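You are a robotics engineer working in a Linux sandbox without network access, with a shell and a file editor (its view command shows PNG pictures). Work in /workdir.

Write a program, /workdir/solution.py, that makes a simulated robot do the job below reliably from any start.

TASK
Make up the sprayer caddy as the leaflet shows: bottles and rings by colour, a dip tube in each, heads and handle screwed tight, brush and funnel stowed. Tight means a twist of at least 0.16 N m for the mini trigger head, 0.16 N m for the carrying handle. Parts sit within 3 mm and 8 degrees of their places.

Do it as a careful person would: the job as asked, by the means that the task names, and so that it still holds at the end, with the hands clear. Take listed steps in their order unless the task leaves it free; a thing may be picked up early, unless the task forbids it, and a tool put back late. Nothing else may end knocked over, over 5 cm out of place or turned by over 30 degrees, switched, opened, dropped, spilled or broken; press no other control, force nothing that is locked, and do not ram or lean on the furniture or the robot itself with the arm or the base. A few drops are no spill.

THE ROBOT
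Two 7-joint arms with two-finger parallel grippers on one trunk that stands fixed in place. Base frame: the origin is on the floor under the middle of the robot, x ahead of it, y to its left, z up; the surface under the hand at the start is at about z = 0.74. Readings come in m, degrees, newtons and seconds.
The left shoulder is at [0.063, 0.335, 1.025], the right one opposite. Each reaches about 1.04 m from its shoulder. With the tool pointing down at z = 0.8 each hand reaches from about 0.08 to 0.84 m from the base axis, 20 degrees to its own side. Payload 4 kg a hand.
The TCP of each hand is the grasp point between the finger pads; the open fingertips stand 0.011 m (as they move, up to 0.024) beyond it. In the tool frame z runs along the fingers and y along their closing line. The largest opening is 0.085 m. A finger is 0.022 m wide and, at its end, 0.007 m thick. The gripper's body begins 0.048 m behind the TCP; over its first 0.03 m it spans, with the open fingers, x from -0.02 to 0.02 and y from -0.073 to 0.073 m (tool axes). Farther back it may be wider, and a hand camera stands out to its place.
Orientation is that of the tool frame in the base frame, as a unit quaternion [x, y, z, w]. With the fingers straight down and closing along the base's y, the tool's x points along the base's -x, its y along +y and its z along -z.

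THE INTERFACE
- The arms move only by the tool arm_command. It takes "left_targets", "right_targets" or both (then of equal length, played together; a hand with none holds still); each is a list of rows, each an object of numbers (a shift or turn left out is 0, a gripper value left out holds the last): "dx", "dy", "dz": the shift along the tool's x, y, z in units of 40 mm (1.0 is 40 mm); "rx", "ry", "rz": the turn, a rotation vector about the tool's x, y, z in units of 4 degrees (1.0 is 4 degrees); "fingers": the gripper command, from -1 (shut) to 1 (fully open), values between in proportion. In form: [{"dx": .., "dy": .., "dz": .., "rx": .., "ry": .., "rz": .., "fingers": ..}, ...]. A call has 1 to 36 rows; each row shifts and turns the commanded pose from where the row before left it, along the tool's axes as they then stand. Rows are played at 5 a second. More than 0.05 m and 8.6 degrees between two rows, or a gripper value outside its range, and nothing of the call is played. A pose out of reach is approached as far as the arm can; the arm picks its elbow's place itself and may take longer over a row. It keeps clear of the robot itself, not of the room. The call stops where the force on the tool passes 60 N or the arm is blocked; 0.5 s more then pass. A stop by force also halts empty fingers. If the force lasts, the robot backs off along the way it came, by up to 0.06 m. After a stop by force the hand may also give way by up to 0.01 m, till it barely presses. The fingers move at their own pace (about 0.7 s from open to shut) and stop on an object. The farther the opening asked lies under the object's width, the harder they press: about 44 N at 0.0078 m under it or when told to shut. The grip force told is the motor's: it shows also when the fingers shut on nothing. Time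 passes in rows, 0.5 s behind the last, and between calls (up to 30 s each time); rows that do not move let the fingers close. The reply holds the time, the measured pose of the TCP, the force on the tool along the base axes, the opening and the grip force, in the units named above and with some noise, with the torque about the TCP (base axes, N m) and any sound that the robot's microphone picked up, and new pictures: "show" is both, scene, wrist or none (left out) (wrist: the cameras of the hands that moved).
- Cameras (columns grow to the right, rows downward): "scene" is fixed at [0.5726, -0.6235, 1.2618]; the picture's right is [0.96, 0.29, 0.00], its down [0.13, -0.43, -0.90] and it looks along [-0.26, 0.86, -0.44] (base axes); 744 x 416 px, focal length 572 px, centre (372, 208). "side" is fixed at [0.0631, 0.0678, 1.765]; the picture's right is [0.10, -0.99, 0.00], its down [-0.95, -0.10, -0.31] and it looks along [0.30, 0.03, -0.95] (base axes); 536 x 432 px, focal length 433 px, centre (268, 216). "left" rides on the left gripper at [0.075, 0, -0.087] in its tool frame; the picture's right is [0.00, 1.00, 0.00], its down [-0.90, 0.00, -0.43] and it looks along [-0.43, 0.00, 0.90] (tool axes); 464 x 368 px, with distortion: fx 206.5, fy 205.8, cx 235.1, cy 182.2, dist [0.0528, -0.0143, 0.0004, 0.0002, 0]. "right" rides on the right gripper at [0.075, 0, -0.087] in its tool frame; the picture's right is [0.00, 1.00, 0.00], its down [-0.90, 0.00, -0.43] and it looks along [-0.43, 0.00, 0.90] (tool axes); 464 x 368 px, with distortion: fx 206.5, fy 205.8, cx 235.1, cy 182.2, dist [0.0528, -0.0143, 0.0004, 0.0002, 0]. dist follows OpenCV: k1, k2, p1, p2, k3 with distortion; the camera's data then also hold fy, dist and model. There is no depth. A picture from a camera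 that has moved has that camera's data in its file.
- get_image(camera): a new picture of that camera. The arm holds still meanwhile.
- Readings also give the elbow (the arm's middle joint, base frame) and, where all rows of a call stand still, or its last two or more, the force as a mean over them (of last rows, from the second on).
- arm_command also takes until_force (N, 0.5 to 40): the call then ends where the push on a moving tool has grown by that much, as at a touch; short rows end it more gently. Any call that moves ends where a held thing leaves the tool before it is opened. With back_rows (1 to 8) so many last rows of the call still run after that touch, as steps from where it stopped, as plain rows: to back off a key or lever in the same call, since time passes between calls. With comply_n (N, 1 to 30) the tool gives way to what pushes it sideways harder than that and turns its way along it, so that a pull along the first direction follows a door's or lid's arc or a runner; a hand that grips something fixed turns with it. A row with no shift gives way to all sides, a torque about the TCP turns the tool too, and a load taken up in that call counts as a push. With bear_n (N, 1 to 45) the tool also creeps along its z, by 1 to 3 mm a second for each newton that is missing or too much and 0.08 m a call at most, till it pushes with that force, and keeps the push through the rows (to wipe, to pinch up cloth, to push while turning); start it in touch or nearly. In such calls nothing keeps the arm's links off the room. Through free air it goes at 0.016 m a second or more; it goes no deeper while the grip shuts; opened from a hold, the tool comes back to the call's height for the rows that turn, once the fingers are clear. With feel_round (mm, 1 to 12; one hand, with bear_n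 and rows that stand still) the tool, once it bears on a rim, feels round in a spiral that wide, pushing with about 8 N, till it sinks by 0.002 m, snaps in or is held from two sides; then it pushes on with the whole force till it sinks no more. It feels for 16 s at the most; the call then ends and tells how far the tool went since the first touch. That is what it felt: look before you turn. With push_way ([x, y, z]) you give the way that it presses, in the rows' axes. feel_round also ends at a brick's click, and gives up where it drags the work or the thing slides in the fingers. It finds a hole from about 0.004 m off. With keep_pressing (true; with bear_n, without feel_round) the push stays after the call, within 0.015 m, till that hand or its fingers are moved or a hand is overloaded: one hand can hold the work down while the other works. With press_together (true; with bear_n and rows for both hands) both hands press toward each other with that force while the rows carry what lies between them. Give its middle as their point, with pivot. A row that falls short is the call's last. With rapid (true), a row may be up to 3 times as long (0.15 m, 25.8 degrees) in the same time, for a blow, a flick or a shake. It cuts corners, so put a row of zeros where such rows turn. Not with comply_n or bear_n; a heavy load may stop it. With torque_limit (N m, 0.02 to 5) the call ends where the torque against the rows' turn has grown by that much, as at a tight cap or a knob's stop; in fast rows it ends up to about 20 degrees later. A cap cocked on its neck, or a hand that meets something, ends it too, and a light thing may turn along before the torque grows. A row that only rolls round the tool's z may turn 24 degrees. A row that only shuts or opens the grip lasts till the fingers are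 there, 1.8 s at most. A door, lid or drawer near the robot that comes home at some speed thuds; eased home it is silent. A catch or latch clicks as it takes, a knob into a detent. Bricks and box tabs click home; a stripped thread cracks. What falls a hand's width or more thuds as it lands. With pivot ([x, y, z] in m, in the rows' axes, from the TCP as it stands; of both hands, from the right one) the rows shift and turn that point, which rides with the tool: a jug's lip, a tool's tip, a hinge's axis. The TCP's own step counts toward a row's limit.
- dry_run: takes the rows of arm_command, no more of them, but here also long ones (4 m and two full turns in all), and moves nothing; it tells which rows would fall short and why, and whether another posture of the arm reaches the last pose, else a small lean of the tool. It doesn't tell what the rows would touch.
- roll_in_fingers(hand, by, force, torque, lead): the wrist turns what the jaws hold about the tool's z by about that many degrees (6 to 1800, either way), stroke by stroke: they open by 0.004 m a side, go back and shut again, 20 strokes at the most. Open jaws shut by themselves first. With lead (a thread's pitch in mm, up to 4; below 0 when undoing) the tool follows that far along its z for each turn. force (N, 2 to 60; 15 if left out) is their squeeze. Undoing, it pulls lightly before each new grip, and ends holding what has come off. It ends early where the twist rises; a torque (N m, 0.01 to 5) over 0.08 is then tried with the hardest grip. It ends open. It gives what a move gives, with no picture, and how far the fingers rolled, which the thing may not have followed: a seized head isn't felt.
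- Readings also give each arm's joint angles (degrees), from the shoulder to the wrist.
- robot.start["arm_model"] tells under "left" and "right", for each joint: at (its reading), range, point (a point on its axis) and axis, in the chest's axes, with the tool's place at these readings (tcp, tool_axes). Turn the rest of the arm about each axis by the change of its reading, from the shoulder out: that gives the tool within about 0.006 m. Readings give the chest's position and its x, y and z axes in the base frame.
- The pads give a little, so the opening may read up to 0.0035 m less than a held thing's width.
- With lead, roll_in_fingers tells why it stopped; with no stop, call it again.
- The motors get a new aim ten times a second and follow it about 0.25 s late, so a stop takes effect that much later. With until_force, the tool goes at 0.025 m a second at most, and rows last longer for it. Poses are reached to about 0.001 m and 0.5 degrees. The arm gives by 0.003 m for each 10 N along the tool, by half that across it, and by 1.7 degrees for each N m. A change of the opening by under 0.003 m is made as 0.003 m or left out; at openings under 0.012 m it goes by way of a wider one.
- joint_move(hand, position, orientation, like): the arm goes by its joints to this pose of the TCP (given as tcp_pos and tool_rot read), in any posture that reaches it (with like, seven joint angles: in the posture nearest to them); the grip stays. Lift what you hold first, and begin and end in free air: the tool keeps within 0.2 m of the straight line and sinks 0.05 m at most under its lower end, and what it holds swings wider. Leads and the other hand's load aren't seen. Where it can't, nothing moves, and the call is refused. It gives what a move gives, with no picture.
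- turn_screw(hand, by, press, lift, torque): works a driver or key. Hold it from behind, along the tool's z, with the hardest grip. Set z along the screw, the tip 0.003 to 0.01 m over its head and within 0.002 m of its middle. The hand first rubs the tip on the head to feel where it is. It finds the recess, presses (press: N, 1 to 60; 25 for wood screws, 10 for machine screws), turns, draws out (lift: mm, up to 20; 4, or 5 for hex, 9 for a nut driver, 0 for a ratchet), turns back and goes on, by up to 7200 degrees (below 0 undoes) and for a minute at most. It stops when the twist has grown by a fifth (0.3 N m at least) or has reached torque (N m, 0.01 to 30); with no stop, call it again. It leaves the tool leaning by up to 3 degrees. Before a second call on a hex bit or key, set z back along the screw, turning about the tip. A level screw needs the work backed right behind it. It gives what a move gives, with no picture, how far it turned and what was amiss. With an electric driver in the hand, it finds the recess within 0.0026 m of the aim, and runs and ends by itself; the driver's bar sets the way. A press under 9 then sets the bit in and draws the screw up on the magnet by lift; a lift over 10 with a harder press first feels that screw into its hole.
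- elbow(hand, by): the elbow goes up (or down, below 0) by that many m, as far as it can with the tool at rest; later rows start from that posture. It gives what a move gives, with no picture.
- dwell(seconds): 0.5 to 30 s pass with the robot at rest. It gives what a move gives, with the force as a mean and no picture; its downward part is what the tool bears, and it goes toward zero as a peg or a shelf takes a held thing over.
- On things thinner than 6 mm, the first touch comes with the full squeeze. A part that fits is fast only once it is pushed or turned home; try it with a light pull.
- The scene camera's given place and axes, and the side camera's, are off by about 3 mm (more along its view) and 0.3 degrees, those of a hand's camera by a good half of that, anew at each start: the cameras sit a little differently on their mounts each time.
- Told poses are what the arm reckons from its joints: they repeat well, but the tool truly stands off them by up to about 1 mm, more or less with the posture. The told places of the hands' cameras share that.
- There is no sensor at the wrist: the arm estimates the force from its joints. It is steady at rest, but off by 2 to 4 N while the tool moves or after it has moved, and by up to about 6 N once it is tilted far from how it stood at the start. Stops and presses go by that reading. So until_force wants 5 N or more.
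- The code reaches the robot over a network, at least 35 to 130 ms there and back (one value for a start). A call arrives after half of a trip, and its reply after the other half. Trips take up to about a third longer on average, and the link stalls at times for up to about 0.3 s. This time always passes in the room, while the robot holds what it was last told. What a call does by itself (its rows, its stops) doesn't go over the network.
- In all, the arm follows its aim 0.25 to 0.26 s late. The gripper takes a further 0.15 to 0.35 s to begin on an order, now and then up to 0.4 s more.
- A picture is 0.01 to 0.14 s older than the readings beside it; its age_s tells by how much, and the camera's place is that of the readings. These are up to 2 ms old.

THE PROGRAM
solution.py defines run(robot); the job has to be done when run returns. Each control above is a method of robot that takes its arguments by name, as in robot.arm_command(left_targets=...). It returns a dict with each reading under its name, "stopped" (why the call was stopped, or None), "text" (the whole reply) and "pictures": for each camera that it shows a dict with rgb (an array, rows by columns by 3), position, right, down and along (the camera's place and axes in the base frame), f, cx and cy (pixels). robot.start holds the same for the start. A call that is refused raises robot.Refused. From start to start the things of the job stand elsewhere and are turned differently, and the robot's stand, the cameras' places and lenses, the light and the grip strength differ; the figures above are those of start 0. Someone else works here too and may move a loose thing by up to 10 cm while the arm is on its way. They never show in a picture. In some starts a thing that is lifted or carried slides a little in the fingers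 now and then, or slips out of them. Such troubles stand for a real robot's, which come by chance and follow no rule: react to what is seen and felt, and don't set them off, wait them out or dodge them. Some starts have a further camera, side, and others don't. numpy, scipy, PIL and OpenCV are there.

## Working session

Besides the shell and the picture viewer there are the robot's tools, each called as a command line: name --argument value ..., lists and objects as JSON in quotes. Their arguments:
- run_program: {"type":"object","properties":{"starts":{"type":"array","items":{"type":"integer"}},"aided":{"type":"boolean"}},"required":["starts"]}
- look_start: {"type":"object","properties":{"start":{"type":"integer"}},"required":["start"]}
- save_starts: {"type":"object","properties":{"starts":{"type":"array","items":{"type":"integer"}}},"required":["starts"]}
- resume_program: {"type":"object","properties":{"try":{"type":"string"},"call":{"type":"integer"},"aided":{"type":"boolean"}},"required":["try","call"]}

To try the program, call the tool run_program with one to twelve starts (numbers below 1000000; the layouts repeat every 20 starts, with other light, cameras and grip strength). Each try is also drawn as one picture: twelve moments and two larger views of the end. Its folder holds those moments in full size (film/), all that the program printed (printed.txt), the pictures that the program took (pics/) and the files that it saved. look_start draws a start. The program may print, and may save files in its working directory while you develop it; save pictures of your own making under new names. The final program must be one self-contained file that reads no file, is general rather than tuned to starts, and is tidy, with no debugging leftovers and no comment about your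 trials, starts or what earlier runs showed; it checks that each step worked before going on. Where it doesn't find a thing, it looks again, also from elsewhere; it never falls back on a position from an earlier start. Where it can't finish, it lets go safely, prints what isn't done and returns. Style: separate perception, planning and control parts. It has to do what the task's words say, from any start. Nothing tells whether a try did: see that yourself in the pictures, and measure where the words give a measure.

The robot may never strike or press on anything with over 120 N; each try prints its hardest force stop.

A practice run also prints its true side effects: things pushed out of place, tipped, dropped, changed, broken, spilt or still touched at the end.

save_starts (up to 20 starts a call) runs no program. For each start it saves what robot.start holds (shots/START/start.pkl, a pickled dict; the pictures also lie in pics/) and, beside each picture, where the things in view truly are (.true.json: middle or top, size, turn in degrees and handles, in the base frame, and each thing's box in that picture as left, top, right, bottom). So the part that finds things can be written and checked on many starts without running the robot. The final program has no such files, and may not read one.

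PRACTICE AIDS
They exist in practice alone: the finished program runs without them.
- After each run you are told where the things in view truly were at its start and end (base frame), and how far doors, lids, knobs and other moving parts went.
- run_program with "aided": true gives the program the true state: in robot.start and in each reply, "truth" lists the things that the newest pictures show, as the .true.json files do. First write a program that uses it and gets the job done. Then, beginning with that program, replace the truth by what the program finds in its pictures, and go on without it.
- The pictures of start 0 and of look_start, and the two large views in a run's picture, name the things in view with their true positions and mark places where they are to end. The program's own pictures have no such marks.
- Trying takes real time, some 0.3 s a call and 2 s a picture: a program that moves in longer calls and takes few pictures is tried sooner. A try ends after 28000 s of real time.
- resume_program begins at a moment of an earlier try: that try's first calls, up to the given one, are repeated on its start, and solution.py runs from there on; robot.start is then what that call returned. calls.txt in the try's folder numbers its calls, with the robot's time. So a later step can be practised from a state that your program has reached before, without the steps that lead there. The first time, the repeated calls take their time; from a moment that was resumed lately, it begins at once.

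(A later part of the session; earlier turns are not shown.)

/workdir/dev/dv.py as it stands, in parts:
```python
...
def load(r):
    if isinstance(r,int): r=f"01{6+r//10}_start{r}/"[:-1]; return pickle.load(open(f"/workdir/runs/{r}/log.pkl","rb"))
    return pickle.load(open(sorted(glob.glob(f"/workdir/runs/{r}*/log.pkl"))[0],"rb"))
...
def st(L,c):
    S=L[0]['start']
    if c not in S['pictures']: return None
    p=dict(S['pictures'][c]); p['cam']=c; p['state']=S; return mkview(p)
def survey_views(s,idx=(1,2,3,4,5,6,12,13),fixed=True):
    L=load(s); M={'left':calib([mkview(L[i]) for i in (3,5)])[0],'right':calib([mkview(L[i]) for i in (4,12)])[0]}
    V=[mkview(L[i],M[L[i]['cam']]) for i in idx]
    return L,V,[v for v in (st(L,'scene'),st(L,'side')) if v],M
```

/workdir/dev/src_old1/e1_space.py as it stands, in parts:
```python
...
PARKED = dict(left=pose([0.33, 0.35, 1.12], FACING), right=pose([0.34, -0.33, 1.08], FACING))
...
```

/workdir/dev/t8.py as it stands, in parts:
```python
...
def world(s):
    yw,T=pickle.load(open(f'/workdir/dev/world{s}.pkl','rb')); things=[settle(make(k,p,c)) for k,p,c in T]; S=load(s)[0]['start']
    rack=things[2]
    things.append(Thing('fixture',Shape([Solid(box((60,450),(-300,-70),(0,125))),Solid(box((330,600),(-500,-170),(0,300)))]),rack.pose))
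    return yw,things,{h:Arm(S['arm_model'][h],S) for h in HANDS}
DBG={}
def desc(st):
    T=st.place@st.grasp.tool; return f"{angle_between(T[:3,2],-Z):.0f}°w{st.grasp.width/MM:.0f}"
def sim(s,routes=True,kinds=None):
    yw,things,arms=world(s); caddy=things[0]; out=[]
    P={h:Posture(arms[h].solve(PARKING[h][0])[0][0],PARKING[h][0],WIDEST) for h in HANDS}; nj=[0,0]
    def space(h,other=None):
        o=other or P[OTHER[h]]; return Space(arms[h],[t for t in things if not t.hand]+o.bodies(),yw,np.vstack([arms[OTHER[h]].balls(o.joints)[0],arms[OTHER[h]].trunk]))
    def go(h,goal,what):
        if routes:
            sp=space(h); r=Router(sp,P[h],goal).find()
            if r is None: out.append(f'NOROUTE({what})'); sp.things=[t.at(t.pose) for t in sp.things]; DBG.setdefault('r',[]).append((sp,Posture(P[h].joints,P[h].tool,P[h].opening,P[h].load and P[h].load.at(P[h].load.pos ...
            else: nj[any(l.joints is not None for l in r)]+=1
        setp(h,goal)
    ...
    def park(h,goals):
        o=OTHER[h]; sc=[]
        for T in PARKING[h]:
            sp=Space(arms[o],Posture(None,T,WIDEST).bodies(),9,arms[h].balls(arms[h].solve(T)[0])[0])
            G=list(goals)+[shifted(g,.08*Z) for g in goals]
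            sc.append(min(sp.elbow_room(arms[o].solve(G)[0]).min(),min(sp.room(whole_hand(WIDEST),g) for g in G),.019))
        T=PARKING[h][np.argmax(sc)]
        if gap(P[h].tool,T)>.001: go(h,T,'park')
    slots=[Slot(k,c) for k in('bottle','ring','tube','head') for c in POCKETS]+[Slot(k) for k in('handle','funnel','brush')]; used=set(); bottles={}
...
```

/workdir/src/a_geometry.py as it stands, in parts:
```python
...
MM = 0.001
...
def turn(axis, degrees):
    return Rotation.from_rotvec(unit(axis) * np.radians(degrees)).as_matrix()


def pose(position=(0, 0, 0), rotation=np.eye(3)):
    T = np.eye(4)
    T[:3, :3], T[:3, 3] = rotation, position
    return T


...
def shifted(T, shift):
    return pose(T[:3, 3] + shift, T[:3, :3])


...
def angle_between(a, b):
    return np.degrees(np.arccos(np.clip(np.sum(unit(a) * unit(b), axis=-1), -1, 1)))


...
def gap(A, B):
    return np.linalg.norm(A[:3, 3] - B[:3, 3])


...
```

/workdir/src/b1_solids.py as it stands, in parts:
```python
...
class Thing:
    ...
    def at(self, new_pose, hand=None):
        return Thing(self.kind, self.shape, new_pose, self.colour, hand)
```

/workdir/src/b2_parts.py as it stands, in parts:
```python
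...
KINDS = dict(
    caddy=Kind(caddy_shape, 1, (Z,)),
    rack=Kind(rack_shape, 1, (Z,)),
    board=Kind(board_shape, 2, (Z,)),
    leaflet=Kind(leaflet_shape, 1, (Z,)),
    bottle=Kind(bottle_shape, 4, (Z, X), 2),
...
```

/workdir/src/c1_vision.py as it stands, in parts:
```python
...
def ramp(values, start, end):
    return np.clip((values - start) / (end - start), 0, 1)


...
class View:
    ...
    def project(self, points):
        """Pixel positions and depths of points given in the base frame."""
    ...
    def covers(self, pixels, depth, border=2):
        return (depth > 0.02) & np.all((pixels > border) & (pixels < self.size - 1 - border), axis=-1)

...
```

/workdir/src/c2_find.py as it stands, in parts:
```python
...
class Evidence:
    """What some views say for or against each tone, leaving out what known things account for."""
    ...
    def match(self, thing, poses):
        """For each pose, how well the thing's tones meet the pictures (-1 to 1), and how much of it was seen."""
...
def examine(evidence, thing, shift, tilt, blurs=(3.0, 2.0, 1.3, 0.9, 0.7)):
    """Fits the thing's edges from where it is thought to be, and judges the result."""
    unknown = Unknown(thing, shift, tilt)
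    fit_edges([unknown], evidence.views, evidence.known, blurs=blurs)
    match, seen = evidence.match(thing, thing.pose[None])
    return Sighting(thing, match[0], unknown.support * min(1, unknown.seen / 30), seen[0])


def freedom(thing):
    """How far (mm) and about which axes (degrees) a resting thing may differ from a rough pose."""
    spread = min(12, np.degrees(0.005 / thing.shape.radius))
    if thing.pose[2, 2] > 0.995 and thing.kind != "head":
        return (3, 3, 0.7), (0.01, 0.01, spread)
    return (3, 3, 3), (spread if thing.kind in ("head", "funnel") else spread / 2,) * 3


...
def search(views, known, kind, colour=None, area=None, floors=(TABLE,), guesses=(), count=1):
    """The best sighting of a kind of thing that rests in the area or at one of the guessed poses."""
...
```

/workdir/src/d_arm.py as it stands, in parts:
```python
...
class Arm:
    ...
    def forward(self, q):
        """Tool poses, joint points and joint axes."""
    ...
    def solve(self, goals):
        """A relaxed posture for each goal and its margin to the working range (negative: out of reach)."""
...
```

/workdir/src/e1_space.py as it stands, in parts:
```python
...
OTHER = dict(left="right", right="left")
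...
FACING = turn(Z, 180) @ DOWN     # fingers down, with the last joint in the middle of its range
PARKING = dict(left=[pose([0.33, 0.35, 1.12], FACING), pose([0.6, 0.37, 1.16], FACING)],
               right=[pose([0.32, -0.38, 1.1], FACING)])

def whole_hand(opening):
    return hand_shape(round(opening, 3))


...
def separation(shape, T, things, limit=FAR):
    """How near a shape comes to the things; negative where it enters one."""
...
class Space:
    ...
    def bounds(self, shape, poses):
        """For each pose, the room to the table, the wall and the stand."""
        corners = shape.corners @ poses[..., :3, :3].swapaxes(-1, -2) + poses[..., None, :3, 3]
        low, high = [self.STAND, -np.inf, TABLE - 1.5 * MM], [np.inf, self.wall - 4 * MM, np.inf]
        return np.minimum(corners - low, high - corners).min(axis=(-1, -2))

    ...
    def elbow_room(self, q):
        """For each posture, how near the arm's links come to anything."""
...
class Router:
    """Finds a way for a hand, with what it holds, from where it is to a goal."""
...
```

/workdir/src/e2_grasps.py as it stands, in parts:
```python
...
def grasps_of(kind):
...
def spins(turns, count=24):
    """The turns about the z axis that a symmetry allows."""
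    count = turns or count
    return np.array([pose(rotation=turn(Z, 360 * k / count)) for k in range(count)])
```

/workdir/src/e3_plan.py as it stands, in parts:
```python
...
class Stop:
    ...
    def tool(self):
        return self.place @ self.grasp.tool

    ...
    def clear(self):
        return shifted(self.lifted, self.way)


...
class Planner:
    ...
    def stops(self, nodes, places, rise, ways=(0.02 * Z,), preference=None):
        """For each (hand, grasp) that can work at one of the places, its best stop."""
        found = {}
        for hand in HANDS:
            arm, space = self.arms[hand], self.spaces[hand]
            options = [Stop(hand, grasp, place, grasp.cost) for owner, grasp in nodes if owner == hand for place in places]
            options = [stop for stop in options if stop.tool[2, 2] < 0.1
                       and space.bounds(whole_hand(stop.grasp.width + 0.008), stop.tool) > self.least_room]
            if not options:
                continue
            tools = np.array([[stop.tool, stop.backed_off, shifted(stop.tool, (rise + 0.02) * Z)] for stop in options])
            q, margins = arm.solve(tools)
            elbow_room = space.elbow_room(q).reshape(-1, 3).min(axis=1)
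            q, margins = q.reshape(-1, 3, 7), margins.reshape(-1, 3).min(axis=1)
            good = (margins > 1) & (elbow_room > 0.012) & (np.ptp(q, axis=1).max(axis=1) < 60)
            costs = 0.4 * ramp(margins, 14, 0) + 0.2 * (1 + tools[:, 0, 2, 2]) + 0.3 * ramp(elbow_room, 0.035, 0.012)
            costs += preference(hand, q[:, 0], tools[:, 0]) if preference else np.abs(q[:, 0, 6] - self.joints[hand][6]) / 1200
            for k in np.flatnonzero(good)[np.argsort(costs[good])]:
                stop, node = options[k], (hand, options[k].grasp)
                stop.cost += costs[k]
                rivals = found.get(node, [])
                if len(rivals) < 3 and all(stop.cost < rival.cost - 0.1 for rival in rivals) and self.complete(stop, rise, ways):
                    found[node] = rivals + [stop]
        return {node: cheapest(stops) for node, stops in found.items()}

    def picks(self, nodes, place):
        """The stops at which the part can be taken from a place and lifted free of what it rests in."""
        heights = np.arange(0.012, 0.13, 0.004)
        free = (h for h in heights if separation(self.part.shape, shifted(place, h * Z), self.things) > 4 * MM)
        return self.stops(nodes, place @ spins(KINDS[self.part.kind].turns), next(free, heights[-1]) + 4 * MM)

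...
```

```bash
cd /workdir; python3 - <<'E'
p='/workdir/src/e1_space.py'; s=open(p).read()
s=s.replace('''PARKING = dict(left=[pose([0.33, 0.35, 1.12], FACING), pose([0.6, 0.37, 1.16], FACING)],
               right=[pose([0.32, -0.38, 1.1], FACING)])''','''PARKED = dict(left=pose([0.58, 0.345, 1.45], turn(Y, -55) @ FACING), right=pose([0.32, -0.38, 1.1], FACING))''')
open(p,'w').write(s)
p='/workdir/src/e3_plan.py'; s=open(p).read()
s=s.replace('''            costs += preference(hand''','''            costs += 0.4 * ramp(np.abs(tools[:, 0, 1, 3] - arm.shoulder[1]), 0.45, 0.7)
            costs += preference(hand''')
open(p,'w').write(s)
p='/workdir/dev/t8.py'; s=open(p).read()
s=s.replace("PARKING[h][0]","PARKED[h]")
a=s.index("        o=OTHER[h]; sc=[]"); b=s.index("        if gap(P[h].tool,T)>.001")
s=s[:a]+"        T=PARKED[h]\n"+s[b:]
open(p,'w').write(s)
E
cd dev; python3 - <<'E'
from t8 import *
yw,things,arms=world(0); q,m=arms['left'].solve(PARKED['left']); print(q,m,arms['left'].forward(q)[1][0][[1,3,5]])
q,m=arms['right'].solve(PARKED['right']); print(q,m)
E
(timeout 560 python3 t8.py "range(0,20,2)"  > /tmp/a.txt 2>&1 &  timeout 560 python3 t8.py "range(1,20,2)"  > /tmp/b.txt 2>&1; wait); cat /tmp/a.txt /tmp/b.txt | grep -E "NO|LOST|Err" | python3 -c "
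import sys
for l in sys.stdin: print(l.split()[0],[p for p in l.split('|') if 'NO' in p or 'LOST' in p])"; head -3 /tmp/a.txt
```

```text
[[-3.263  1.414  0.229 53.191 -3.036 70.467  3.018]] [39.191] [[0.06  0.336 1.025]
 [0.07  0.336 1.445]
 [0.326 0.345 1.628]]
[[-10.921  -6.557   0.261 102.631   0.034  83.916  11.182]] [28.084]
10 [' handle NOPLAN(0,4) t0 ']
12 [' funnel NOROUTE(place) 0.8l0°w5=0°w5 t2 ']
18 [' head 1.7l8°w27>r 1.8r5°w27>l NOPLAN(0,4) 4.9l2°w46_DOWN[0.35 0.34]-0_r14°w27>l t7 ']
5 [' head 1.7l4°w27>r 2.0r7°w50>l 2.0r8°w27>l NOPLAN(0,2) t4 ']
11 [' handle NOROUTE(place) 1.6l3°w14>r t3 ']
0 | bottle 0.2l0°w42 0.0l0°w42 0.3l0°w42 1.4r30°w42 t5 | ring 0.1r0°w33 0.2r0°w33 0.6r10°w33 0.4l10°w33 t3 | tube 0.4r12°w12 0.5l12°w12 0.5l12°w12 0.5l12°w12 t5 | head 1.6l12°w27>r 0.2l0°w18 0.1r1°w18 1.7r24°w27>l t4 | handle 1.6l17°w14>r t2 | funnel 0.7l0°w5=0°w5 t2 | brush 0.3l0°w15=0°w15 t4 [41, 13]
2 | bottle 0.1l0°w42 0.0l0°w42 0.0l0°w42 0.4l0°w42 t5 | ring 0.1r0°w33 0.1l0°w33 0.2l10°w33 0.1l0°w33 t4 | tube 0.5r0°w12 0.6l12°w12 0.6r12°w12 0.9r24°w12 t5 | head 0.1r1°w18 0.1l0°w18 1.7r7°w27>l 0.0l0°w18 t3 | handle 2.7l4°w14_DOWN[0.37 0.16]1_l0°w16 t5 | funnel 0.7l3°w5=0°w5 t1 | brush 0.4l0°w15=0°w15 t3 [39, 11]
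4 | bottle 0.0l0°w42 0.0l0°w42 0.1l0°w42 0.1l0°w42 t5 | ring 0.2l10°w33 0.0l0°w33 0.3l10°w33 0.1r0°w33 t4 | tube 0.5l0°w12 0.5l12°w12 0.5l12°w12 0.5r0°w12 t5 | head 1.7r2°w27>l 2.1r23°w27>l 2.1r14°w50>l 1.6r9°w27>l t6 | handle 2.7l6°w14_DOWN[0.37 0.29]1_l0°w16 t4 | funnel 0.6l1°w5=0°w5 t1 | brush 0.3l0°w15=0°w15 t4 [47, 11]
```

```bash
cd /workdir/dev; cat > t12.py <<'E'
from t8 import *
for s,k in ((5,'head'),(18,'head'),(10,'handle')):
    sim(s,False,[k]); pl,slot,seat=DBG[k]
    print(pl.part.pose, pl.wall)
    for lr in (1.0,0.3,0.01):
        pl.least_room=lr*MM; P=pl.picks(pl.nodes,pl.part.pose); print(lr,[(h,desc(st),round(st.cost,1)) for (h,g),st in P.items()][:8])
    rooms=[]
    for g in grasps_of(k):
      for sp in spins(KINDS[k].turns):
        T=pl.part.pose@sp@g.tool
        if T[2,2]<-.3:
            sh=whole_hand(g.width+.008); S=pl.spaces['left']; r={t.kind:round(separation(sh,T,[t])/MM,1) for t in S.things}; r['b']=round(S.bounds(sh,T)/MM,1); r={a:b for a,b in r.items() if b<3}
            rooms.append((min(list(r.values())+[3]),round(g.width/MM),round(angle_between(T[:3,2],-Z)),r,[round(pl.arms[h].solve(T)[1][0]) for h in HANDS],round(S.elbow_room(pl.arms['left'].solve(T)[0])[0]/MM)))
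    for r in sorted(rooms,key=lambda r:-r[0])[:8]: print(r)
for s,k in ((11,'handle'),(12,'funnel')):
    DBG.clear(); sim(s,True,[k]); 
    for sp,P,goal in DBG.get('r',[]):
        r=Router(sp,P,goal); print(P.joints,r.relaxed,P.tool[:3,3],goal[:3,3],[e[1] for e in r.ends],r.least_elbow_room)
E
python3 t12.py 2>&1 | sed 's/np.float64//g'
```

```text
5 | head 1.7r4°w27>l 2.0r7°w50>l 2.0r8°w27>l NOPLAN(0,2) t3 [0, 0]
[[-0.547  0.029 -0.837  0.465]
 [ 0.828  0.163 -0.536 -0.11 ]
 [ 0.121 -0.986 -0.113  0.755]
 [ 0.     0.     0.     1.   ]] 0.4840000000000001
1.0 [('left', '10°w46', (0.9)), ('right', '10°w46', (0.9))]
0.3 [('left', '10°w46', (0.9)), ('right', '10°w46', (0.9))]
0.01 [('left', '10°w46', (0.9)), ('right', '10°w46', (0.9))]
((0.2), 46, 10, {'board': (0.2), 'brush': (2.5)}, [36, 11], 144)
((-2.8), 46, 15, {'board': (-2.8)}, [14, 14], 134)
((-2.8), 46, 15, {'board': (-2.8)}, [-8, 14], 134)
((-3.3), 46, 10, {'board': (0.2), 'brush': (-3.3)}, [-14, 11], 144)
((-3.6), 50, 27, {'rack': (-0.8), 'board': (-3.6), 'b': (2.2)}, [34, 3], 153)
((-3.6), 50, 27, {'rack': (-0.8), 'board': (-3.6), 'b': (2.2)}, [34, 3], 153)
((-3.8), 27, 25, {'rack': (-3.8), 'board': (-2.2), 'b': (-0.7)}, [1, 41], 120)
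((-3.8), 27, 25, {'rack': (-3.8), 'board': (-2.2), 'b': (-0.7)}, [2, 17], 120)
18 | head 1.6l8°w27>r 1.8r5°w27>l NOPLAN(0,4) 4.9l2°w46_DOWN[0.35 0.34]-0_r14°w27>l t6 [0, 0]
[[ 0.885 -0.251  0.392  0.474]
 [-0.329  0.256  0.909 -0.135]
 [-0.329 -0.933  0.144  0.754]
 [ 0.     0.     0.     1.   ]] 0.4880000000000001
1.0 [('left', '22°w50', (1.0)), ('left', '22°w50', (1.2)), ('right', '22°w50', (1.0)), ('right', '22°w50', (1.1))]
0.3 [('left', '22°w50', (1.0)), ('left', '22°w50', (1.2)), ('right', '22°w50', (1.0)), ('right', '22°w50', (1.1))]
0.01 [('left', '22°w50', (1.0)), ('left', '22°w50', (1.2)), ('right', '22°w50', (1.0)), ('right', '21°w50', (1.1)), ('right', '22°w50', (1.1))]
((1.4), 50, 22, {'b': (1.4)}, [24, 37], 129)
((1.4), 50, 22, {'b': (1.4)}, [24, 36], 129)
((1.2), 27, 13, {'rack': (1.2)}, [34, -2], 146)
((1.0), 27, 13, {'rack': (1.0)}, [34, -2], 146)
((1.0), 27, 27, {'b': (1.0)}, [0, 14], 144)
((0.6), 27, 27, {'brush': (0.6), 'b': (1.0)}, [18, 14], 144)
((0.2), 46, 22, {'rack': (0.2)}, [19, 15], 143)
((0.2), 46, 22, {'rack': (0.2)}, [19, 15], 143)
10 | handle NOPLAN(0,4) t1 [0, 0]
[[ 0.776  0.053  0.629  0.644]
 [ 0.631 -0.059 -0.773  0.472]
 [-0.004  0.997 -0.079  0.76 ]
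 [ 0.     0.     0.     1.   ]] 0.4860000000000001
1.0 []
0.3 []
0.01 []
(3, 14, 25, {}, [20, -99], 86)
(3, 14, 25, {}, [20, -99], 86)
(3, 14, 25, {}, [20, -99], 86)
(3, 14, 25, {}, [20, -99], 86)
(3, 14, 25, {}, [10, -99], 89)
(3, 14, 25, {}, [10, -99], 89)
(3, 14, 25, {}, [10, -99], 89)
(3, 14, 25, {}, [10, -99], 89)
11 | handle NOROUTE(place) 1.6l3°w14>r t4 [3, 1]
[  9.32   25.583   0.052  89.668 -49.767  66.121  12.534] [ 40.924  59.063   1.428  23.613  -1.26   97.314 125.489] [ 0.52  -0.035  1.052] [0.57  0.11  0.972] [0.02, 0.02] 0.012
12 | funnel NOROUTE(place) 0.8l0°w5=0°w5 t2 [0, 1]
[66.886 46.4   -0.013 66.96  -0.009 66.645  7.519] [34.012 24.263  0.029 97.977 -0.002 57.765 17.364] [ 0.292 -0.216  0.881] [0.423 0.084 0.931] [0.02, 0.02] 0.012
```

```bash
cd /workdir; cat dev/x5.py dev/x6.py; python3 - <<'E'
import pickle
L=pickle.load(open('/workdir/runs/016_start0/log.pkl','rb')); p=L[3]
print({k:v for k,v in p.items() if k not in('rgb','state','truth')}); print({k:v for k,v in p['state'].items() if k!='text'}); print(p['state']['text'])
E
grep -h -E "STOP|^   \|" runs/0*/printed.txt | sed -E 's/[0-9.-]+/N/g' | sort | uniq -c | sort -rn | head -30 | cut -c1-330
```

```text
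def main(x,robot):
    P=np.array([0.3809,0.1413])
    x.go('right',pose([0.40,-0.15,1.05],down(180)))
    def pick(h,p,ztip,yaw,w,wopen):
        T=pose([p[0],p[1],ztip+tip(w)],down(yaw)); H=T.copy(); H[2,3]=1.0
        x.go(h,H); x.grip(h,wopen); x.move(h,shifted(T,0.05*Z)); x.pic(h,'before'); x.move(h,T,step=0.015,until_force=15)
        x.grip(h,w-0.008); x.pic(h,'gripped'); x.move(h,H); return T,H
    def hover(h,name,T,z,yaw):
        G=pose([P[0],P[1],z],down(yaw)); H=G.copy(); H[2,3]=1.0
        x.go(h,H); x.move(h,G); t=x.truth(name,G[:3,3])
        if t: G=shifted(G,np.r_[P-t['centre'][:2],0]); x.move(h,G)
        x.pic(h,'hover '+name); return G
    T,H=pick('left',[0.358,0.409],0.795,180,0.042,0.06)
    G=hover('left','green square',T,T[2,3]+0.045,176.3)
    x.look('right',[P[0],P[1],0.80],0.16,90,25,'side')
    x.move('left',shifted(G,-0.05*Z),step=0.01,until_force=12); x.truth('green square'); x.pic('right','in')
    x.grip('left',0.06); x.move('left',shifted(x.aim['left'],0.15*Z)); t=x.truth('green square'); x.pic('right','released')
    top=t['foot_top_z'][1]; P=np.array(t['centre'][:2])
    T,H=pick('left',[0.249,0.161],0.742,180,0.033,0.05)
    G=hover('left','green neck',T,T[2,3]+top-0.74+0.005,180); x.pic('right','ring')
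    x.move('left',shifted(G,-0.03*Z),step=0.01,until_force=12); x.truth('green neck'); x.pic('right','in')
    x.grip('left',0.05); x.move('left',shifted(x.aim['left'],0.12*Z)); t=x.truth('green neck'); x.pic('right','released')
    x.go('left',pose([0.42,0.35,1.05],down(180)))
    x.go('right',pose([0.40,-0.15,1.05],down(180)))
    x.look('left',[P[0],P[1],top+0.02],0.15,-90,20,'side')
    T,H=pick('right',[0.397,-0.143],0.840,180,0.012,0.03)
    G=hover('right','dip tube',T,T[2,3]+top-0.75+0.005,180); x.pic('left','tube')
    x.move('right',shifted(G,-0.06*Z),step=0.01,until_force=10); x.truth('dip tube',P); x.pic('left','half')
    x.move('right',shifted(G,-0.10*Z),step=0.01,until_force=12); x.truth('dip tube',P); x.pic('left','in')
    x.grip('right',0.03); x.move('right',shifted(x.aim['right'],0.1*Z)); t=x.truth('dip tube',P); x.pic('left','released')
    x.go('right',pose([0.40,-0.05,1.05],down(180)))
    T,H=pick('right',[0.393-0.011*np.cos(np.radians(108))*-1,-0.016+0.011*np.sin(np.radians(108))],0.779,108,0.019,0.04)
    G=pose([P[0],P[1],T[2,3]+top-0.75+0.015],down(108)); H=G.copy(); H[2,3]=1.0; x.go('right',H); x.move('right',G); x.pic('left','head'); x.pic('right','head')
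    x.truth('trigger',P); x.truth('trigger',P,'left')
def main(x,robot):
    h='right'
    x.cmd(h,[{'rz':2.}]*4+[{'dx':0.}]*2)
    for k in range(14):
        x.last=robot.arm_command(right_targets=[{'rz':1.}]*2+[{'dx':0.}]*2,bear_n=15); x.extra()
        T=x.T(h); print(k,'t',x.last['time_s'],'yaw %.1f z %.4f'%(heading(T[:3,0]),T[2,3]),'F',x.last['right_force'],'M',x.last['right_torque'],x.last['right_opening'],time.strftime('%X'))
        if k%3==1: 
            x.truth('caddy')
        if x.last['right_torque'][2]>1.3: break
    x.pic('left')
{'position': array([0.5203, 0.4203, 1.1119]), 'right': array([ 5.0e-04, -1.0e+00,  1.9e-03]), 'down': array([-1.e+00, -5.e-04,  8.e-03]), 'along': array([-0.008 , -0.0019, -1.    ]), 'f': 206.5, 'cx': 235.1, 'cy': 182.2, 'fy': 205.8, 'dist': array([ 0.0528, -0.0143,  0.0004,  0.0002,  0.    ]), 'model': 'radial', 'age_s': 0.105, 'tag': 'survey', 'cam': 'left'}
{'stopped': None, 'time_s': 15.3, 'left_tcp_pos': [0.4901, 0.4199, 1.0007], 'left_tool_rot': [0.976, 0.001, 0.217, 0.001], 'left_force': [1.7, -0.1, 0.4], 'left_mean force': [2.35, -0.04, 0.11], 'left_torque': [0.05, 0.13, 0.04], 'left_opening': 0.0853, 'left_grasp_force': 0.1, 'left_joint angles': [5.7, 5.7, 25.1, 115.9, -17.5, 36.3, 30.8], 'left_elbow': [0.1051, 0.332, 1.4432], 'right_tcp_pos': [0.375, -0.22, 1.0201], 'right_tool_rot': [1.0, 0.002, -0.001, -0.001], 'right_force': [0.4, 0.9, 0.8], 'right_mean force': [0.37, 0.9, 0.8], 'right_torque': [-0.01, 0.03, -0.05], 'right_opening': 0.0853, 'right_grasp_force': 0.1, 'right_joint angles': [40.5, 5.4, 23.8, 106.3, -2.4, 68.9, -15.6], 'right_elbow': [0.0961, -0.307, 1.4431], "left joints allow a turn about the tool's z of": [150.0, -250.0], 'chest position': [0.0002, 0.0002, 1.0248], 'chest axes': [[1.0, 0.0, 0.0], [0.0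, 1.0, 0.0], [0.0, 0.0, 1.0]]}
time_s: 15.3
left_tcp_pos: [0.4901, 0.4199, 1.0007]
left_tool_rot: [0.976, 0.001, 0.217, 0.001]
left_force: [1.7, -0.1, 0.4]
left_mean force: [2.35, -0.04, 0.11]
left_torque: [0.05, 0.13, 0.04]
left_opening: 0.0853
left_grasp_force: 0.1
left_joint angles: [5.7, 5.7, 25.1, 115.9, -17.5, 36.3, 30.8]
left_elbow: [0.1051, 0.332, 1.4432]
right_tcp_pos: [0.375, -0.22, 1.0201]
right_tool_rot: [1.0, 0.002, -0.001, -0.001]
right_force: [0.4, 0.9, 0.8]
right_mean force: [0.37, 0.9, 0.8]
right_torque: [-0.01, 0.03, -0.05]
right_opening: 0.0853
right_grasp_force: 0.1
right_joint angles: [40.5, 5.4, 23.8, 106.3, -2.4, 68.9, -15.6]
right_elbow: [0.0961, -0.307, 1.4431]
left joints allow a turn about the tool's z of: [150.0, -250.0]
chest position: [0.0002, 0.0002, 1.0248]
chest axes: [[1.0, 0.0, 0.0], [0.0, 1.0, 0.0], [0.0, 0.0, 1.0]]
     39    | stops so far: N
     39    | hardest press of base, trunk or arm so far: N N
     16    | the right wrist leant on something, up to N N
      5 STOP stopped in row N (right hand): the force on the tool changed by as much as was asked; the commanded pose now lies on the row's line, as far along as the tool got
      4    | left hand out of reach, approached as far as the arm can: row N
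      3    | strokes: N
      3    | stopped in row N (right hand): the force on the tool changed by as much as was asked; the commanded pose now lies on the row's line, as far along as the tool got
      3    | fingers rolled: N
      2    | stopped: the twist at the wrist rose to the torque asked for
      2    | right hand out of reach, approached as far as the arm can: row N (row N: joint N at its end (N is at the shoulder); short by N m and N degrees)
      2    | right hand out of reach, approached as far as the arm can: row N
      1 STOP stopped in row N (left hand): the force on the tool changed by as much as was asked; the commanded pose now lies on the row's line, as far along as the tool got
      1 STOP stopped in row N (left hand): the force on the tool changed by as much as was asked (hand on the other arm); the commanded pose now lies on the row's line, as far along as the tool got
      1    | the right tool went since the first touch: [N, N, N]
      1    | stopped in row N (left hand): the force on the tool changed by as much as was asked; the commanded pose now lies on the row's line, as far along as the tool got
      1    | stopped in row N (left hand): the force on the tool changed by as much as was asked (hand on the other arm); the commanded pose now lies on the row's line, as far along as the tool got
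      1    | right hand out of reach, approached as far as the arm can: row N (row N: joint N, N at its end (N is at the shoulder); short by N m and N degrees)
```

```bash
cd /workdir; ls runs; tail -22 runs/011*/calls.txt | cut -c1-220; for r in 009 010 011 012 013; do echo == $r; grep -v "^pic\|^truth" runs/$r*/printed.txt | tail -14 | cut -c1-200; done
```

```text
002_start3
003_start0
004_start0
005_start0
006_start0
007_start0
008_start0
009_start0
010_start0
011_start0
012_start0
013_start0
014_start0
015_start1
015_start2
015_start3
015_start4
015_start5
015_start6
016_start0
016_start1
016_start2
016_start3
016_start4
016_start5
016_start6
016_start7
016_start8
016_start9
017_start10
017_start11
017_start12
017_start13
017_start14
017_start15
017_start16
017_start17
017_start18
017_start19
018_start2
140 217.7 s arm_command
141 219.6 s arm_command
142 221.0 s arm_command
143 222.4 s arm_command
144 223.8 s arm_command
145 225.2 s arm_command
146 226.7 s arm_command
147 228.1 s arm_command
148 229.5 s arm_command
149 230.9 s arm_command
150 232.4 s arm_command
151 233.8 s arm_command
152 234.0 s get_image
153 234.1 s get_image
154 235.5 s arm_command
155 235.6 s get_image
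156 235.7 s get_image
157 237.1 s arm_command
158 237.2 s get_image
159 237.3 s get_image
160 237.4 s get_image
161 237.5 s get_image
== 009
STOP stopped in row 4 (right hand): the force on the tool changed by as much as was asked; the commanded pose now lies on the row's line, as far along as the tool got
right t 140.4 [0.3816 0.1413 0.8938] err [ 0.5  0.  24.9] 0.18 F [0.6, 0.1, 1.0] M [0.14, 0.28, -0.02] w 0.018 30.0
None
right t 145.2 [0.3817 0.141  0.8928] err [0. 0. 0.] 0.0 F [-0.5, -2.6, 5.8] M [0.04, 0.11, -0.12] w 0.018 29.6
[ 46.2  44.4 -18.1  71.3  13.6  66.6  41.1]
stopped in row 2 (right hand): the torque grew by the amount asked; the commanded pose is now the measured one
right t 147.0 [0.3816 0.1414 0.8928] err [0. 0. 0.] 0.0 F [0.4, -0.7, 1.3] M [0.12, -0.07, -0.04] w 0.018 29.3
[ 48.3  44.  -14.1  71.1  10.6  66.5  26.7]
stopped in row 7 (right hand): the torque grew by the amount asked; the commanded pose is now the measured one
right t 150.3 [0.3814 0.1414 0.8926] err [0. 0. 0.] 0.0 F [-0.5, -0.1, 1.6] M [0.26, -0.12, -0.02] w 0.018 29.3
[ 56.9  42.9   2.8  71.7  -2.4  65.9 -34.2]
None
right t 154.9 [0.382  0.1425 0.8915] err [0. 0. 0.] 0.0 F [-0.5, -0.2, 6.1] M [0.1, 0.0, -0.03] w 0.018 29.5
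[ 65.8  43.6  20.   72.4 -15.3  66.6 -96.6]
== 010
grip right 0.01 0.0105 0.0 233.7
[ 26.2  65.9 -83.8  68.2  64.4  93.   27.8]
2 0 yaw 106.8 z 0.9177 F [-0.3, 0.6, 0.0] M [0.12, 0.01, 0.17] 0.0105
2 1 yaw 91.8 z 0.9175 F [0.1, -0.4, -0.7] M [0.24, 0.09, 0.09] 0.0105
2 2 yaw 76.9 z 0.9172 F [-0.6, -0.3, 0.3] M [0.12, -0.15, 0.06] 0.0105
2 3 yaw 61.8 z 0.9171 F [0.3, 1.1, 0.2] M [0.02, 0.06, 0.0] 0.0105
2 4 yaw 46.9 z 0.9171 F [0.2, -0.5, -0.5] M [0.3, 0.1, 0.07] 0.0105
2 5 yaw 31.8 z 0.9168 F [0.6, -1.0, 0.6] M [0.3, -0.05, -0.07] 0.0105
2 6 yaw 16.7 z 0.9170 F [0.9, -0.3, -1.0] M [0.18, 0.05, 0.06] 0.0105
2 7 yaw 1.8 z 0.9165 F [-0.1, 0.4, 1.1] M [-0.11, 0.04, 0.13] 0.0105
2 8 yaw -13.1 z 0.9159 F [-0.4, 1.0, -0.5] M [-0.04, -0.15, 0.12] 0.0105
2 9 yaw -28.2 z 0.9159 F [0.3, 0.0, 0.6] M [-0.02, 0.04, 0.16] 0.0105
2 10 yaw -43.2 z 0.9156 F [-1.1, -0.8, -0.7] M [0.33, -0.31, 0.19] 0.0105
2 11 yaw -58.2 z 0.9155 F [-0.6, -0.3, 0.2] M [0.14, 0.14, -0.11] 0.0105
== 011
right t 219.6 [0.3812 0.143  0.8888] err [-0.1  0.1 -0.2] 0.4 F [-0.8, 0.5, 0.5] M [0.12, 0.07, -0.15] w 0.018 38.8
[ 45.1  45.3 -19.7  70.8  13.8  66.8  63.3]
2 0 yaw 112.8 z 0.8888 F [0.3, 1.1, 0.4] M [0.04, -0.07, 0.1] 0.018
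2 1 yaw 98.0 z 0.8887 F [-1.0, 0.1, -0.9] M [0.2, -0.07, 0.14] 0.018
2 2 yaw 83.2 z 0.8885 F [1.3, 0.9, -0.4] M [0.25, 0.01, 0.0] 0.018
2 3 yaw 68.2 z 0.8884 F [1.3, 0.7, 1.5] M [0.22, -0.39, 0.1] 0.018
2 4 yaw 53.0 z 0.8883 F [1.0, 0.7, 1.1] M [0.07, -0.24, 0.14] 0.018
2 5 yaw 37.9 z 0.8880 F [1.9, 0.3, 2.5] M [0.24, -0.43, 0.19] 0.018
2 6 yaw 23.2 z 0.8879 F [2.0, -0.3, 2.7] M [0.03, -0.55, -0.04] 0.018
2 7 yaw 7.9 z 0.8878 F [1.6, -1.6, 2.3] M [0.2, -0.54, 0.1] 0.018
2 8 yaw -6.8 z 0.8876 F [2.1, -0.9, 2.5] M [0.2, -0.42, -0.07] 0.018
2 9 yaw -21.5 z 0.8877 F [-0.5, 1.2, 2.2] M [0.0, -0.16, 0.36] 0.018
2 10 yaw -36.5 z 0.8878 F [-1.7, 2.3, 2.0] M [0.43, -0.25, 0.41] 0.018
2 11 yaw -51.4 z 0.8877 F [0.7, 0.2, 3.3] M [0.08, 0.06, 0.35] 0.018
== 012
   | fingers rolled: 40.0
   | strokes: 1
right t 232.2 [0.3817 0.1435 0.888 ] err [0. 0. 0.] 0.0 F [-0.5, -0.2, -0.7] M [0.2, -0.05, 0.06] w 0.0275 0.1
12.748488509533093 [ 58.   43.4   5.7  71.7  -5.5  65.6 -38.8] None ['stopped', 'text', 'time_s', 'chest position', 'chest axes', 'hardest press of base, trunk or arm so far', 'stops so far', 'fingers
   | fingers rolled: 8.0
   | strokes: 2
   | stopped: the twist at the wrist rose to the torque asked for
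right t 245.2 [0.3811 0.1435 0.8882] err [0. 0. 0.] 0.0 F [-0.6, 0.4, -1.0] M [0.18, 0.11, 0.14] w 0.0275 0.0
2.183257091976336 [ 59.2  43.2   8.   72.3  -7.4  65.1 -48. ] the twist at the wrist rose to the torque asked for ['stopped', 'text', 'time_s', 'chest position', 'chest axes', 'hardest press of base, 
   | fingers rolled: 2.0
   | strokes: 2
   | stopped: the twist at the wrist rose to the torque asked for
right t 257.9 [0.3814 0.1435 0.8884] err [0. 0. 0.] 0.0 F [0.2, -0.2, 0.0] M [-0.01, 0.13, 0.02] w 0.0275 0.1
-9.053048577290772 [ 60.5  43.   10.5  72.7  -9.4  64.9 -57.8] the twist at the wrist rose to the torque asked for ['stopped', 'text', 'time_s', 'chest position', 'chest axes', 'hardest press of base,
== 013
13 yaw -20.6 z 0.8880 F [-1.2, 2.1, 0.6] M [0.56, -0.27, 0.27] 0.018
[([0.379, 0.145, 0.797], 80.0)]
14 yaw -23.5 z 0.8880 F [-0.9, 1.0, -1.5] M [0.4, -0.17, 0.35] 0.018
15 yaw -26.7 z 0.8879 F [-0.1, 1.7, 1.8] M [0.42, -0.31, 0.23] 0.018
[([0.38, 0.145, 0.797], 76.0)]
16 yaw -29.4 z 0.8879 F [0.1, 1.2, 0.3] M [0.51, -0.17, 0.29] 0.018
17 yaw -32.6 z 0.8881 F [-0.9, 2.4, -1.0] M [0.31, -0.06, 0.4] 0.018
[([0.38, 0.146, 0.797], 72.0)]
18 yaw -35.7 z 0.8881 F [0.0, 2.0, -0.6] M [0.4, -0.2, 0.28] 0.018
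19 yaw -38.5 z 0.8881 F [-0.9, 3.6, 1.2] M [0.03, -0.07, 0.29] 0.018
[([0.38, 0.146, 0.797], 68.0)]
20 yaw -41.7 z 0.8879 F [0.1, 2.9, -0.5] M [0.18, -0.04, 0.51] 0.018
21 yaw -44.5 z 0.8881 F [0.2, 2.1, 0.0] M [0.27, -0.13, 0.23] 0.018
[([0.38, 0.145, 0.797], 64.0)]
```

```bash
cd /workdir/dev; cat > t13.py <<'E'
from t8 import *
import collections
R=collections.defaultdict(list); rnd=np.random.default_rng(0)
for s in range(0,20,2):
    L,V,F,M=survey_views(s,(1,2,3,4,5,6,12,13,9,11,16,17,18,19)); yw,things,arms=world(s)
    for v in V[4:]:
        for t in things:
            if t.kind in('fixture','leaflet') or not v.covers(*v.project(t.centre),border=10): continue
            E=Evidence([v],[o for o in things if o is not t]); m,seen=E.match(t,t.pose[None])
            if seen[0]<.4: continue
            g=examine(E,t.at(t.pose),*freedom(t),blurs=(2.5,1.5,.8)); R[t.kind,1].append((m[0],g.match,g.support,g.quality))
            d=turn(Z,rnd.uniform(0,360))@X*rnd.uniform(.04,.1); f=t.at(shifted(t.pose,d))
            m,seen=E.match(f,f.pose[None])
            if seen[0]>.4 and separation(f.shape,f.pose,[o for o in things if o is not t and not(t.kind in('tube','brush') and o.kind=='rack')])>0:
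                g=examine(E,f,*freedom(f),blurs=(2.5,1.5,.8)); R[t.kind,0].append((m[0],g.match,g.support,g.quality))
for k in sorted(R):
    a=np.array(R[k]); print(k,len(a),*[np.percentile(a[:,i],[0,5,50] if k[1] else [50,95,100]).round(2) for i in range(4)])
E
cat > t14.py <<'E'
from t8 import *
for s in (1,4,7,10,13,18):
    L,V,F,M=survey_views(s,(1,2,3,4,5,6,12,13)); yw,things,arms=world(s); A=np.array([[.21,-.32],[.92,yw]]); out=[]
    for k,c in [('caddy',None),('rack',None),('board',None),('bottle','blue'),('bottle','yellow'),('ring','green'),('ring','red'),('handle',None),('funnel',None),('head',None),('tube',None),('brush',None)]:
        t=[t for t in things if t.kind==k and t.colour==c][0]; t0=time.time()
        g=examine(Evidence([v for v in V if v.covers(*v.project(t.centre),border=-60)],[o for o in things if o is not t]),t.at(t.pose),*freedom(t))
        f=search(V,things,k,c,A); out.append(f'{k} {g.match:.2f}/{g.support:.2f}|{f.match:.2f}/{f.support:.2f}({time.time()-t0:.0f})')
    print(s,*out,flush=True)
E
(python3 t13.py > /tmp/a.txt 2>&1 & python3 t14.py > /tmp/b.txt 2>&1; wait); cat /tmp/a.txt /tmp/b.txt
```

```text
('board', 0) 8 [-0.7  -0.3  -0.29] [-0.66  0.07  0.15] [0.16 0.33 0.35] [-0.17  0.2   0.27]
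('board', 1) 84 [0.01 0.33 0.51] [0.03 0.31 0.51] [0.68 0.73 0.81] [0.47 0.6  0.69]
('bottle', 0) 50 [-0.6  -0.49 -0.22] [-0.61 -0.5  -0.38] [0.12 0.27 0.46] [-0.16 -0.07  0.  ]
('bottle', 1) 120 [-0.08  0.02  0.35] [-0.09  0.03  0.36] [0.54 0.58 0.69] [0.36 0.39 0.55]
('brush', 0) 18 [-0.6  -0.46 -0.45] [-0.62 -0.4  -0.38] [0.23 0.37 0.51] [-0.1   0.02  0.03]
('brush', 1) 32 [-0.43 -0.32 -0.19] [-0.36 -0.32 -0.2 ] [0.59 0.63 0.79] [0.27 0.31 0.38]
('caddy', 0) 14 [-0.8  -0.7  -0.67] [-0.81 -0.71 -0.65] [0.15 0.22 0.24] [-0.26 -0.15 -0.15]
('caddy', 1) 53 [0.01 0.05 0.35] [0.   0.08 0.39] [0.57 0.65 0.85] [0.47 0.49 0.59]
('funnel', 0) 31 [-0.86 -0.64 -0.57] [-0.87 -0.6  -0.51] [0.17 0.33 0.35] [-0.25 -0.07  0.  ]
('funnel', 1) 51 [-0.39 -0.03  0.3 ] [-0.34 -0.02  0.3 ] [0.   0.05 0.77] [-0.08  0.1   0.58]
('handle', 0) 14 [-0.9  -0.39 -0.35] [-0.88 -0.38 -0.17] [0.12 0.24 0.25] [-0.28 -0.01  0.08]
('handle', 1) 17 [0.29 0.31 0.55] [0.27 0.27 0.52] [0.68 0.71 0.84] [0.52 0.57 0.7 ]
('head', 0) 104 [-0.74 -0.44 -0.29] [-0.73 -0.43 -0.29] [0.15 0.34 0.45] [-0.2   0.01  0.07]
('head', 1) 279 [-0.64 -0.34  0.04] [-0.64 -0.32  0.06] [0.   0.59 0.74] [-0.15  0.26  0.46]
('rack', 0) 1 [-0.7 -0.7 -0.7] [-0.71 -0.71 -0.71] [0.09 0.09 0.09] [-0.23 -0.23 -0.23]
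('rack', 1) 41 [-0.05  0.08  0.28] [-0.07  0.03  0.28] [0.69 0.73 0.84] [0.46 0.49 0.6 ]
('ring', 0) 143 [-0.91 -0.75 -0.57] [-0.91 -0.76 -0.47] [0.05 0.27 0.42] [-0.33 -0.17 -0.09]
('ring', 1) 233 [-0.9   0.17  0.58] [-0.9   0.23  0.64] [0.  0.  0.9] [-0.36  0.17  0.79]
('tube', 0) 39 [-0.8  -0.69 -0.48] [-0.8  -0.55 -0.45] [0.23 0.37 0.4 ] [-0.17 -0.09 -0.04]
('tube', 1) 97 [-0.78 -0.71 -0.59] [-0.78 -0.67 -0.53] [0.49 0.63 0.77] [0.04 0.12 0.24]
1 caddy 0.45/0.59|-0.30/0.59(2) rack 0.57/0.72|-0.27/0.72(1) board 0.50/0.77|-0.22/0.52(1) bottle 0.48/0.63|-0.42/0.22(2) bottle 0.21/0.60|-0.46/0.11(2) ring 0.74/0.80|-0.10/0.79(0) ring 0.72/0.72|-0.13/0.74(0) handle 0.57/0.74|0.17/0.29(2) funnel 0.56/0.66|-0.45/0.76(2) head 0.34/0.58|-0.44/0.51(3) tube -0.59/0.67|-0.31/0.22(1) brush -0.28/0.70|0.17/0.22(1)
4 caddy 0.59/0.79|-0.70/0.14(2) rack 0.61/0.84|-0.25/0.85(1) board 0.70/0.80|-0.24/0.59(1) bottle 0.53/0.62|-0.18/0.23(2) bottle 0.47/0.63|-0.48/0.26(2) ring 0.75/0.89|-0.09/0.90(0) ring 0.75/0.89|-0.11/0.90(0) handle 0.64/0.79|0.28/0.37(2) funnel 0.51/0.80|-0.25/0.83(2) head 0.33/0.72|0.01/0.31(3) tube -0.55/0.77|-0.05/0.37(1) brush -0.21/0.82|-0.50/0.00(1)
7 caddy 0.67/0.69|-0.50/0.62(1) rack 0.50/0.79|-0.28/0.79(1) board 0.71/0.72|-0.31/0.54(1) bottle 0.42/0.59|-0.24/0.55(1) bottle 0.43/0.59|-0.41/0.16(2) ring 0.83/0.82|-0.16/0.80(0) ring 0.74/0.86|-0.17/0.85(0) handle 0.58/0.76|0.22/0.27(2) funnel 0.30/0.75|-0.37/0.66(1) head 0.30/0.65|-0.03/0.32(3) tube -0.56/0.70|-0.37/0.00(1) brush -0.22/0.79|0.23/0.21(1)
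10 caddy 0.68/0.71|-0.69/0.17(1) rack 0.47/0.84|-0.30/0.84(1) board 0.72/0.79|-0.22/0.65(1) bottle 0.48/0.67|-0.22/0.02(1) bottle 0.44/0.60|-0.46/0.18(2) ring 0.86/0.88|-0.08/0.88(0) ring 0.89/0.87|-0.07/0.87(0) handle 0.53/0.67|0.16/0.36(2) funnel 0.39/0.70|-0.23/0.64(2) head 0.32/0.72|-0.05/0.24(3) tube -0.58/0.74|-0.50/0.00(1) brush -0.24/0.73|-0.07/0.43(1)
13 caddy 0.59/0.83|-0.23/0.83(1) rack 0.49/0.89|-0.27/0.89(1) board 0.73/0.81|-0.14/0.81(1) bottle 0.38/0.70|-0.23/0.26(1) bottle 0.45/0.68|-0.48/0.21(2) ring 0.71/0.89|-0.09/0.89(0) ring 0.77/0.95|-0.13/0.94(0) handle 0.58/0.83|0.19/0.50(2) funnel 0.43/0.80|-0.26/0.81(1) head 0.35/0.78|-0.12/0.45(2) tube -0.38/0.78|-0.47/0.19(1) brush -0.23/0.86|0.20/0.41(1)
18 caddy 0.67/0.73|-0.18/0.73(1) rack 0.51/0.89|-0.24/0.89(1) board 0.77/0.79|-0.12/0.79(1) bottle 0.32/0.63|-0.46/0.39(1) bottle 0.34/0.58|-0.42/0.20(2) ring 0.64/0.83|-0.11/0.83(0) ring 0.57/0.85|-0.09/0.85(0) handle 0.68/0.74|0.19/0.33(2) funnel 0.41/0.73|-0.41/0.72(1) head 0.17/0.74|-0.05/0.43(3) tube -0.40/0.72|-0.36/0.34(1) brush -0.23/0.79|-0.56/0.35(1)
```

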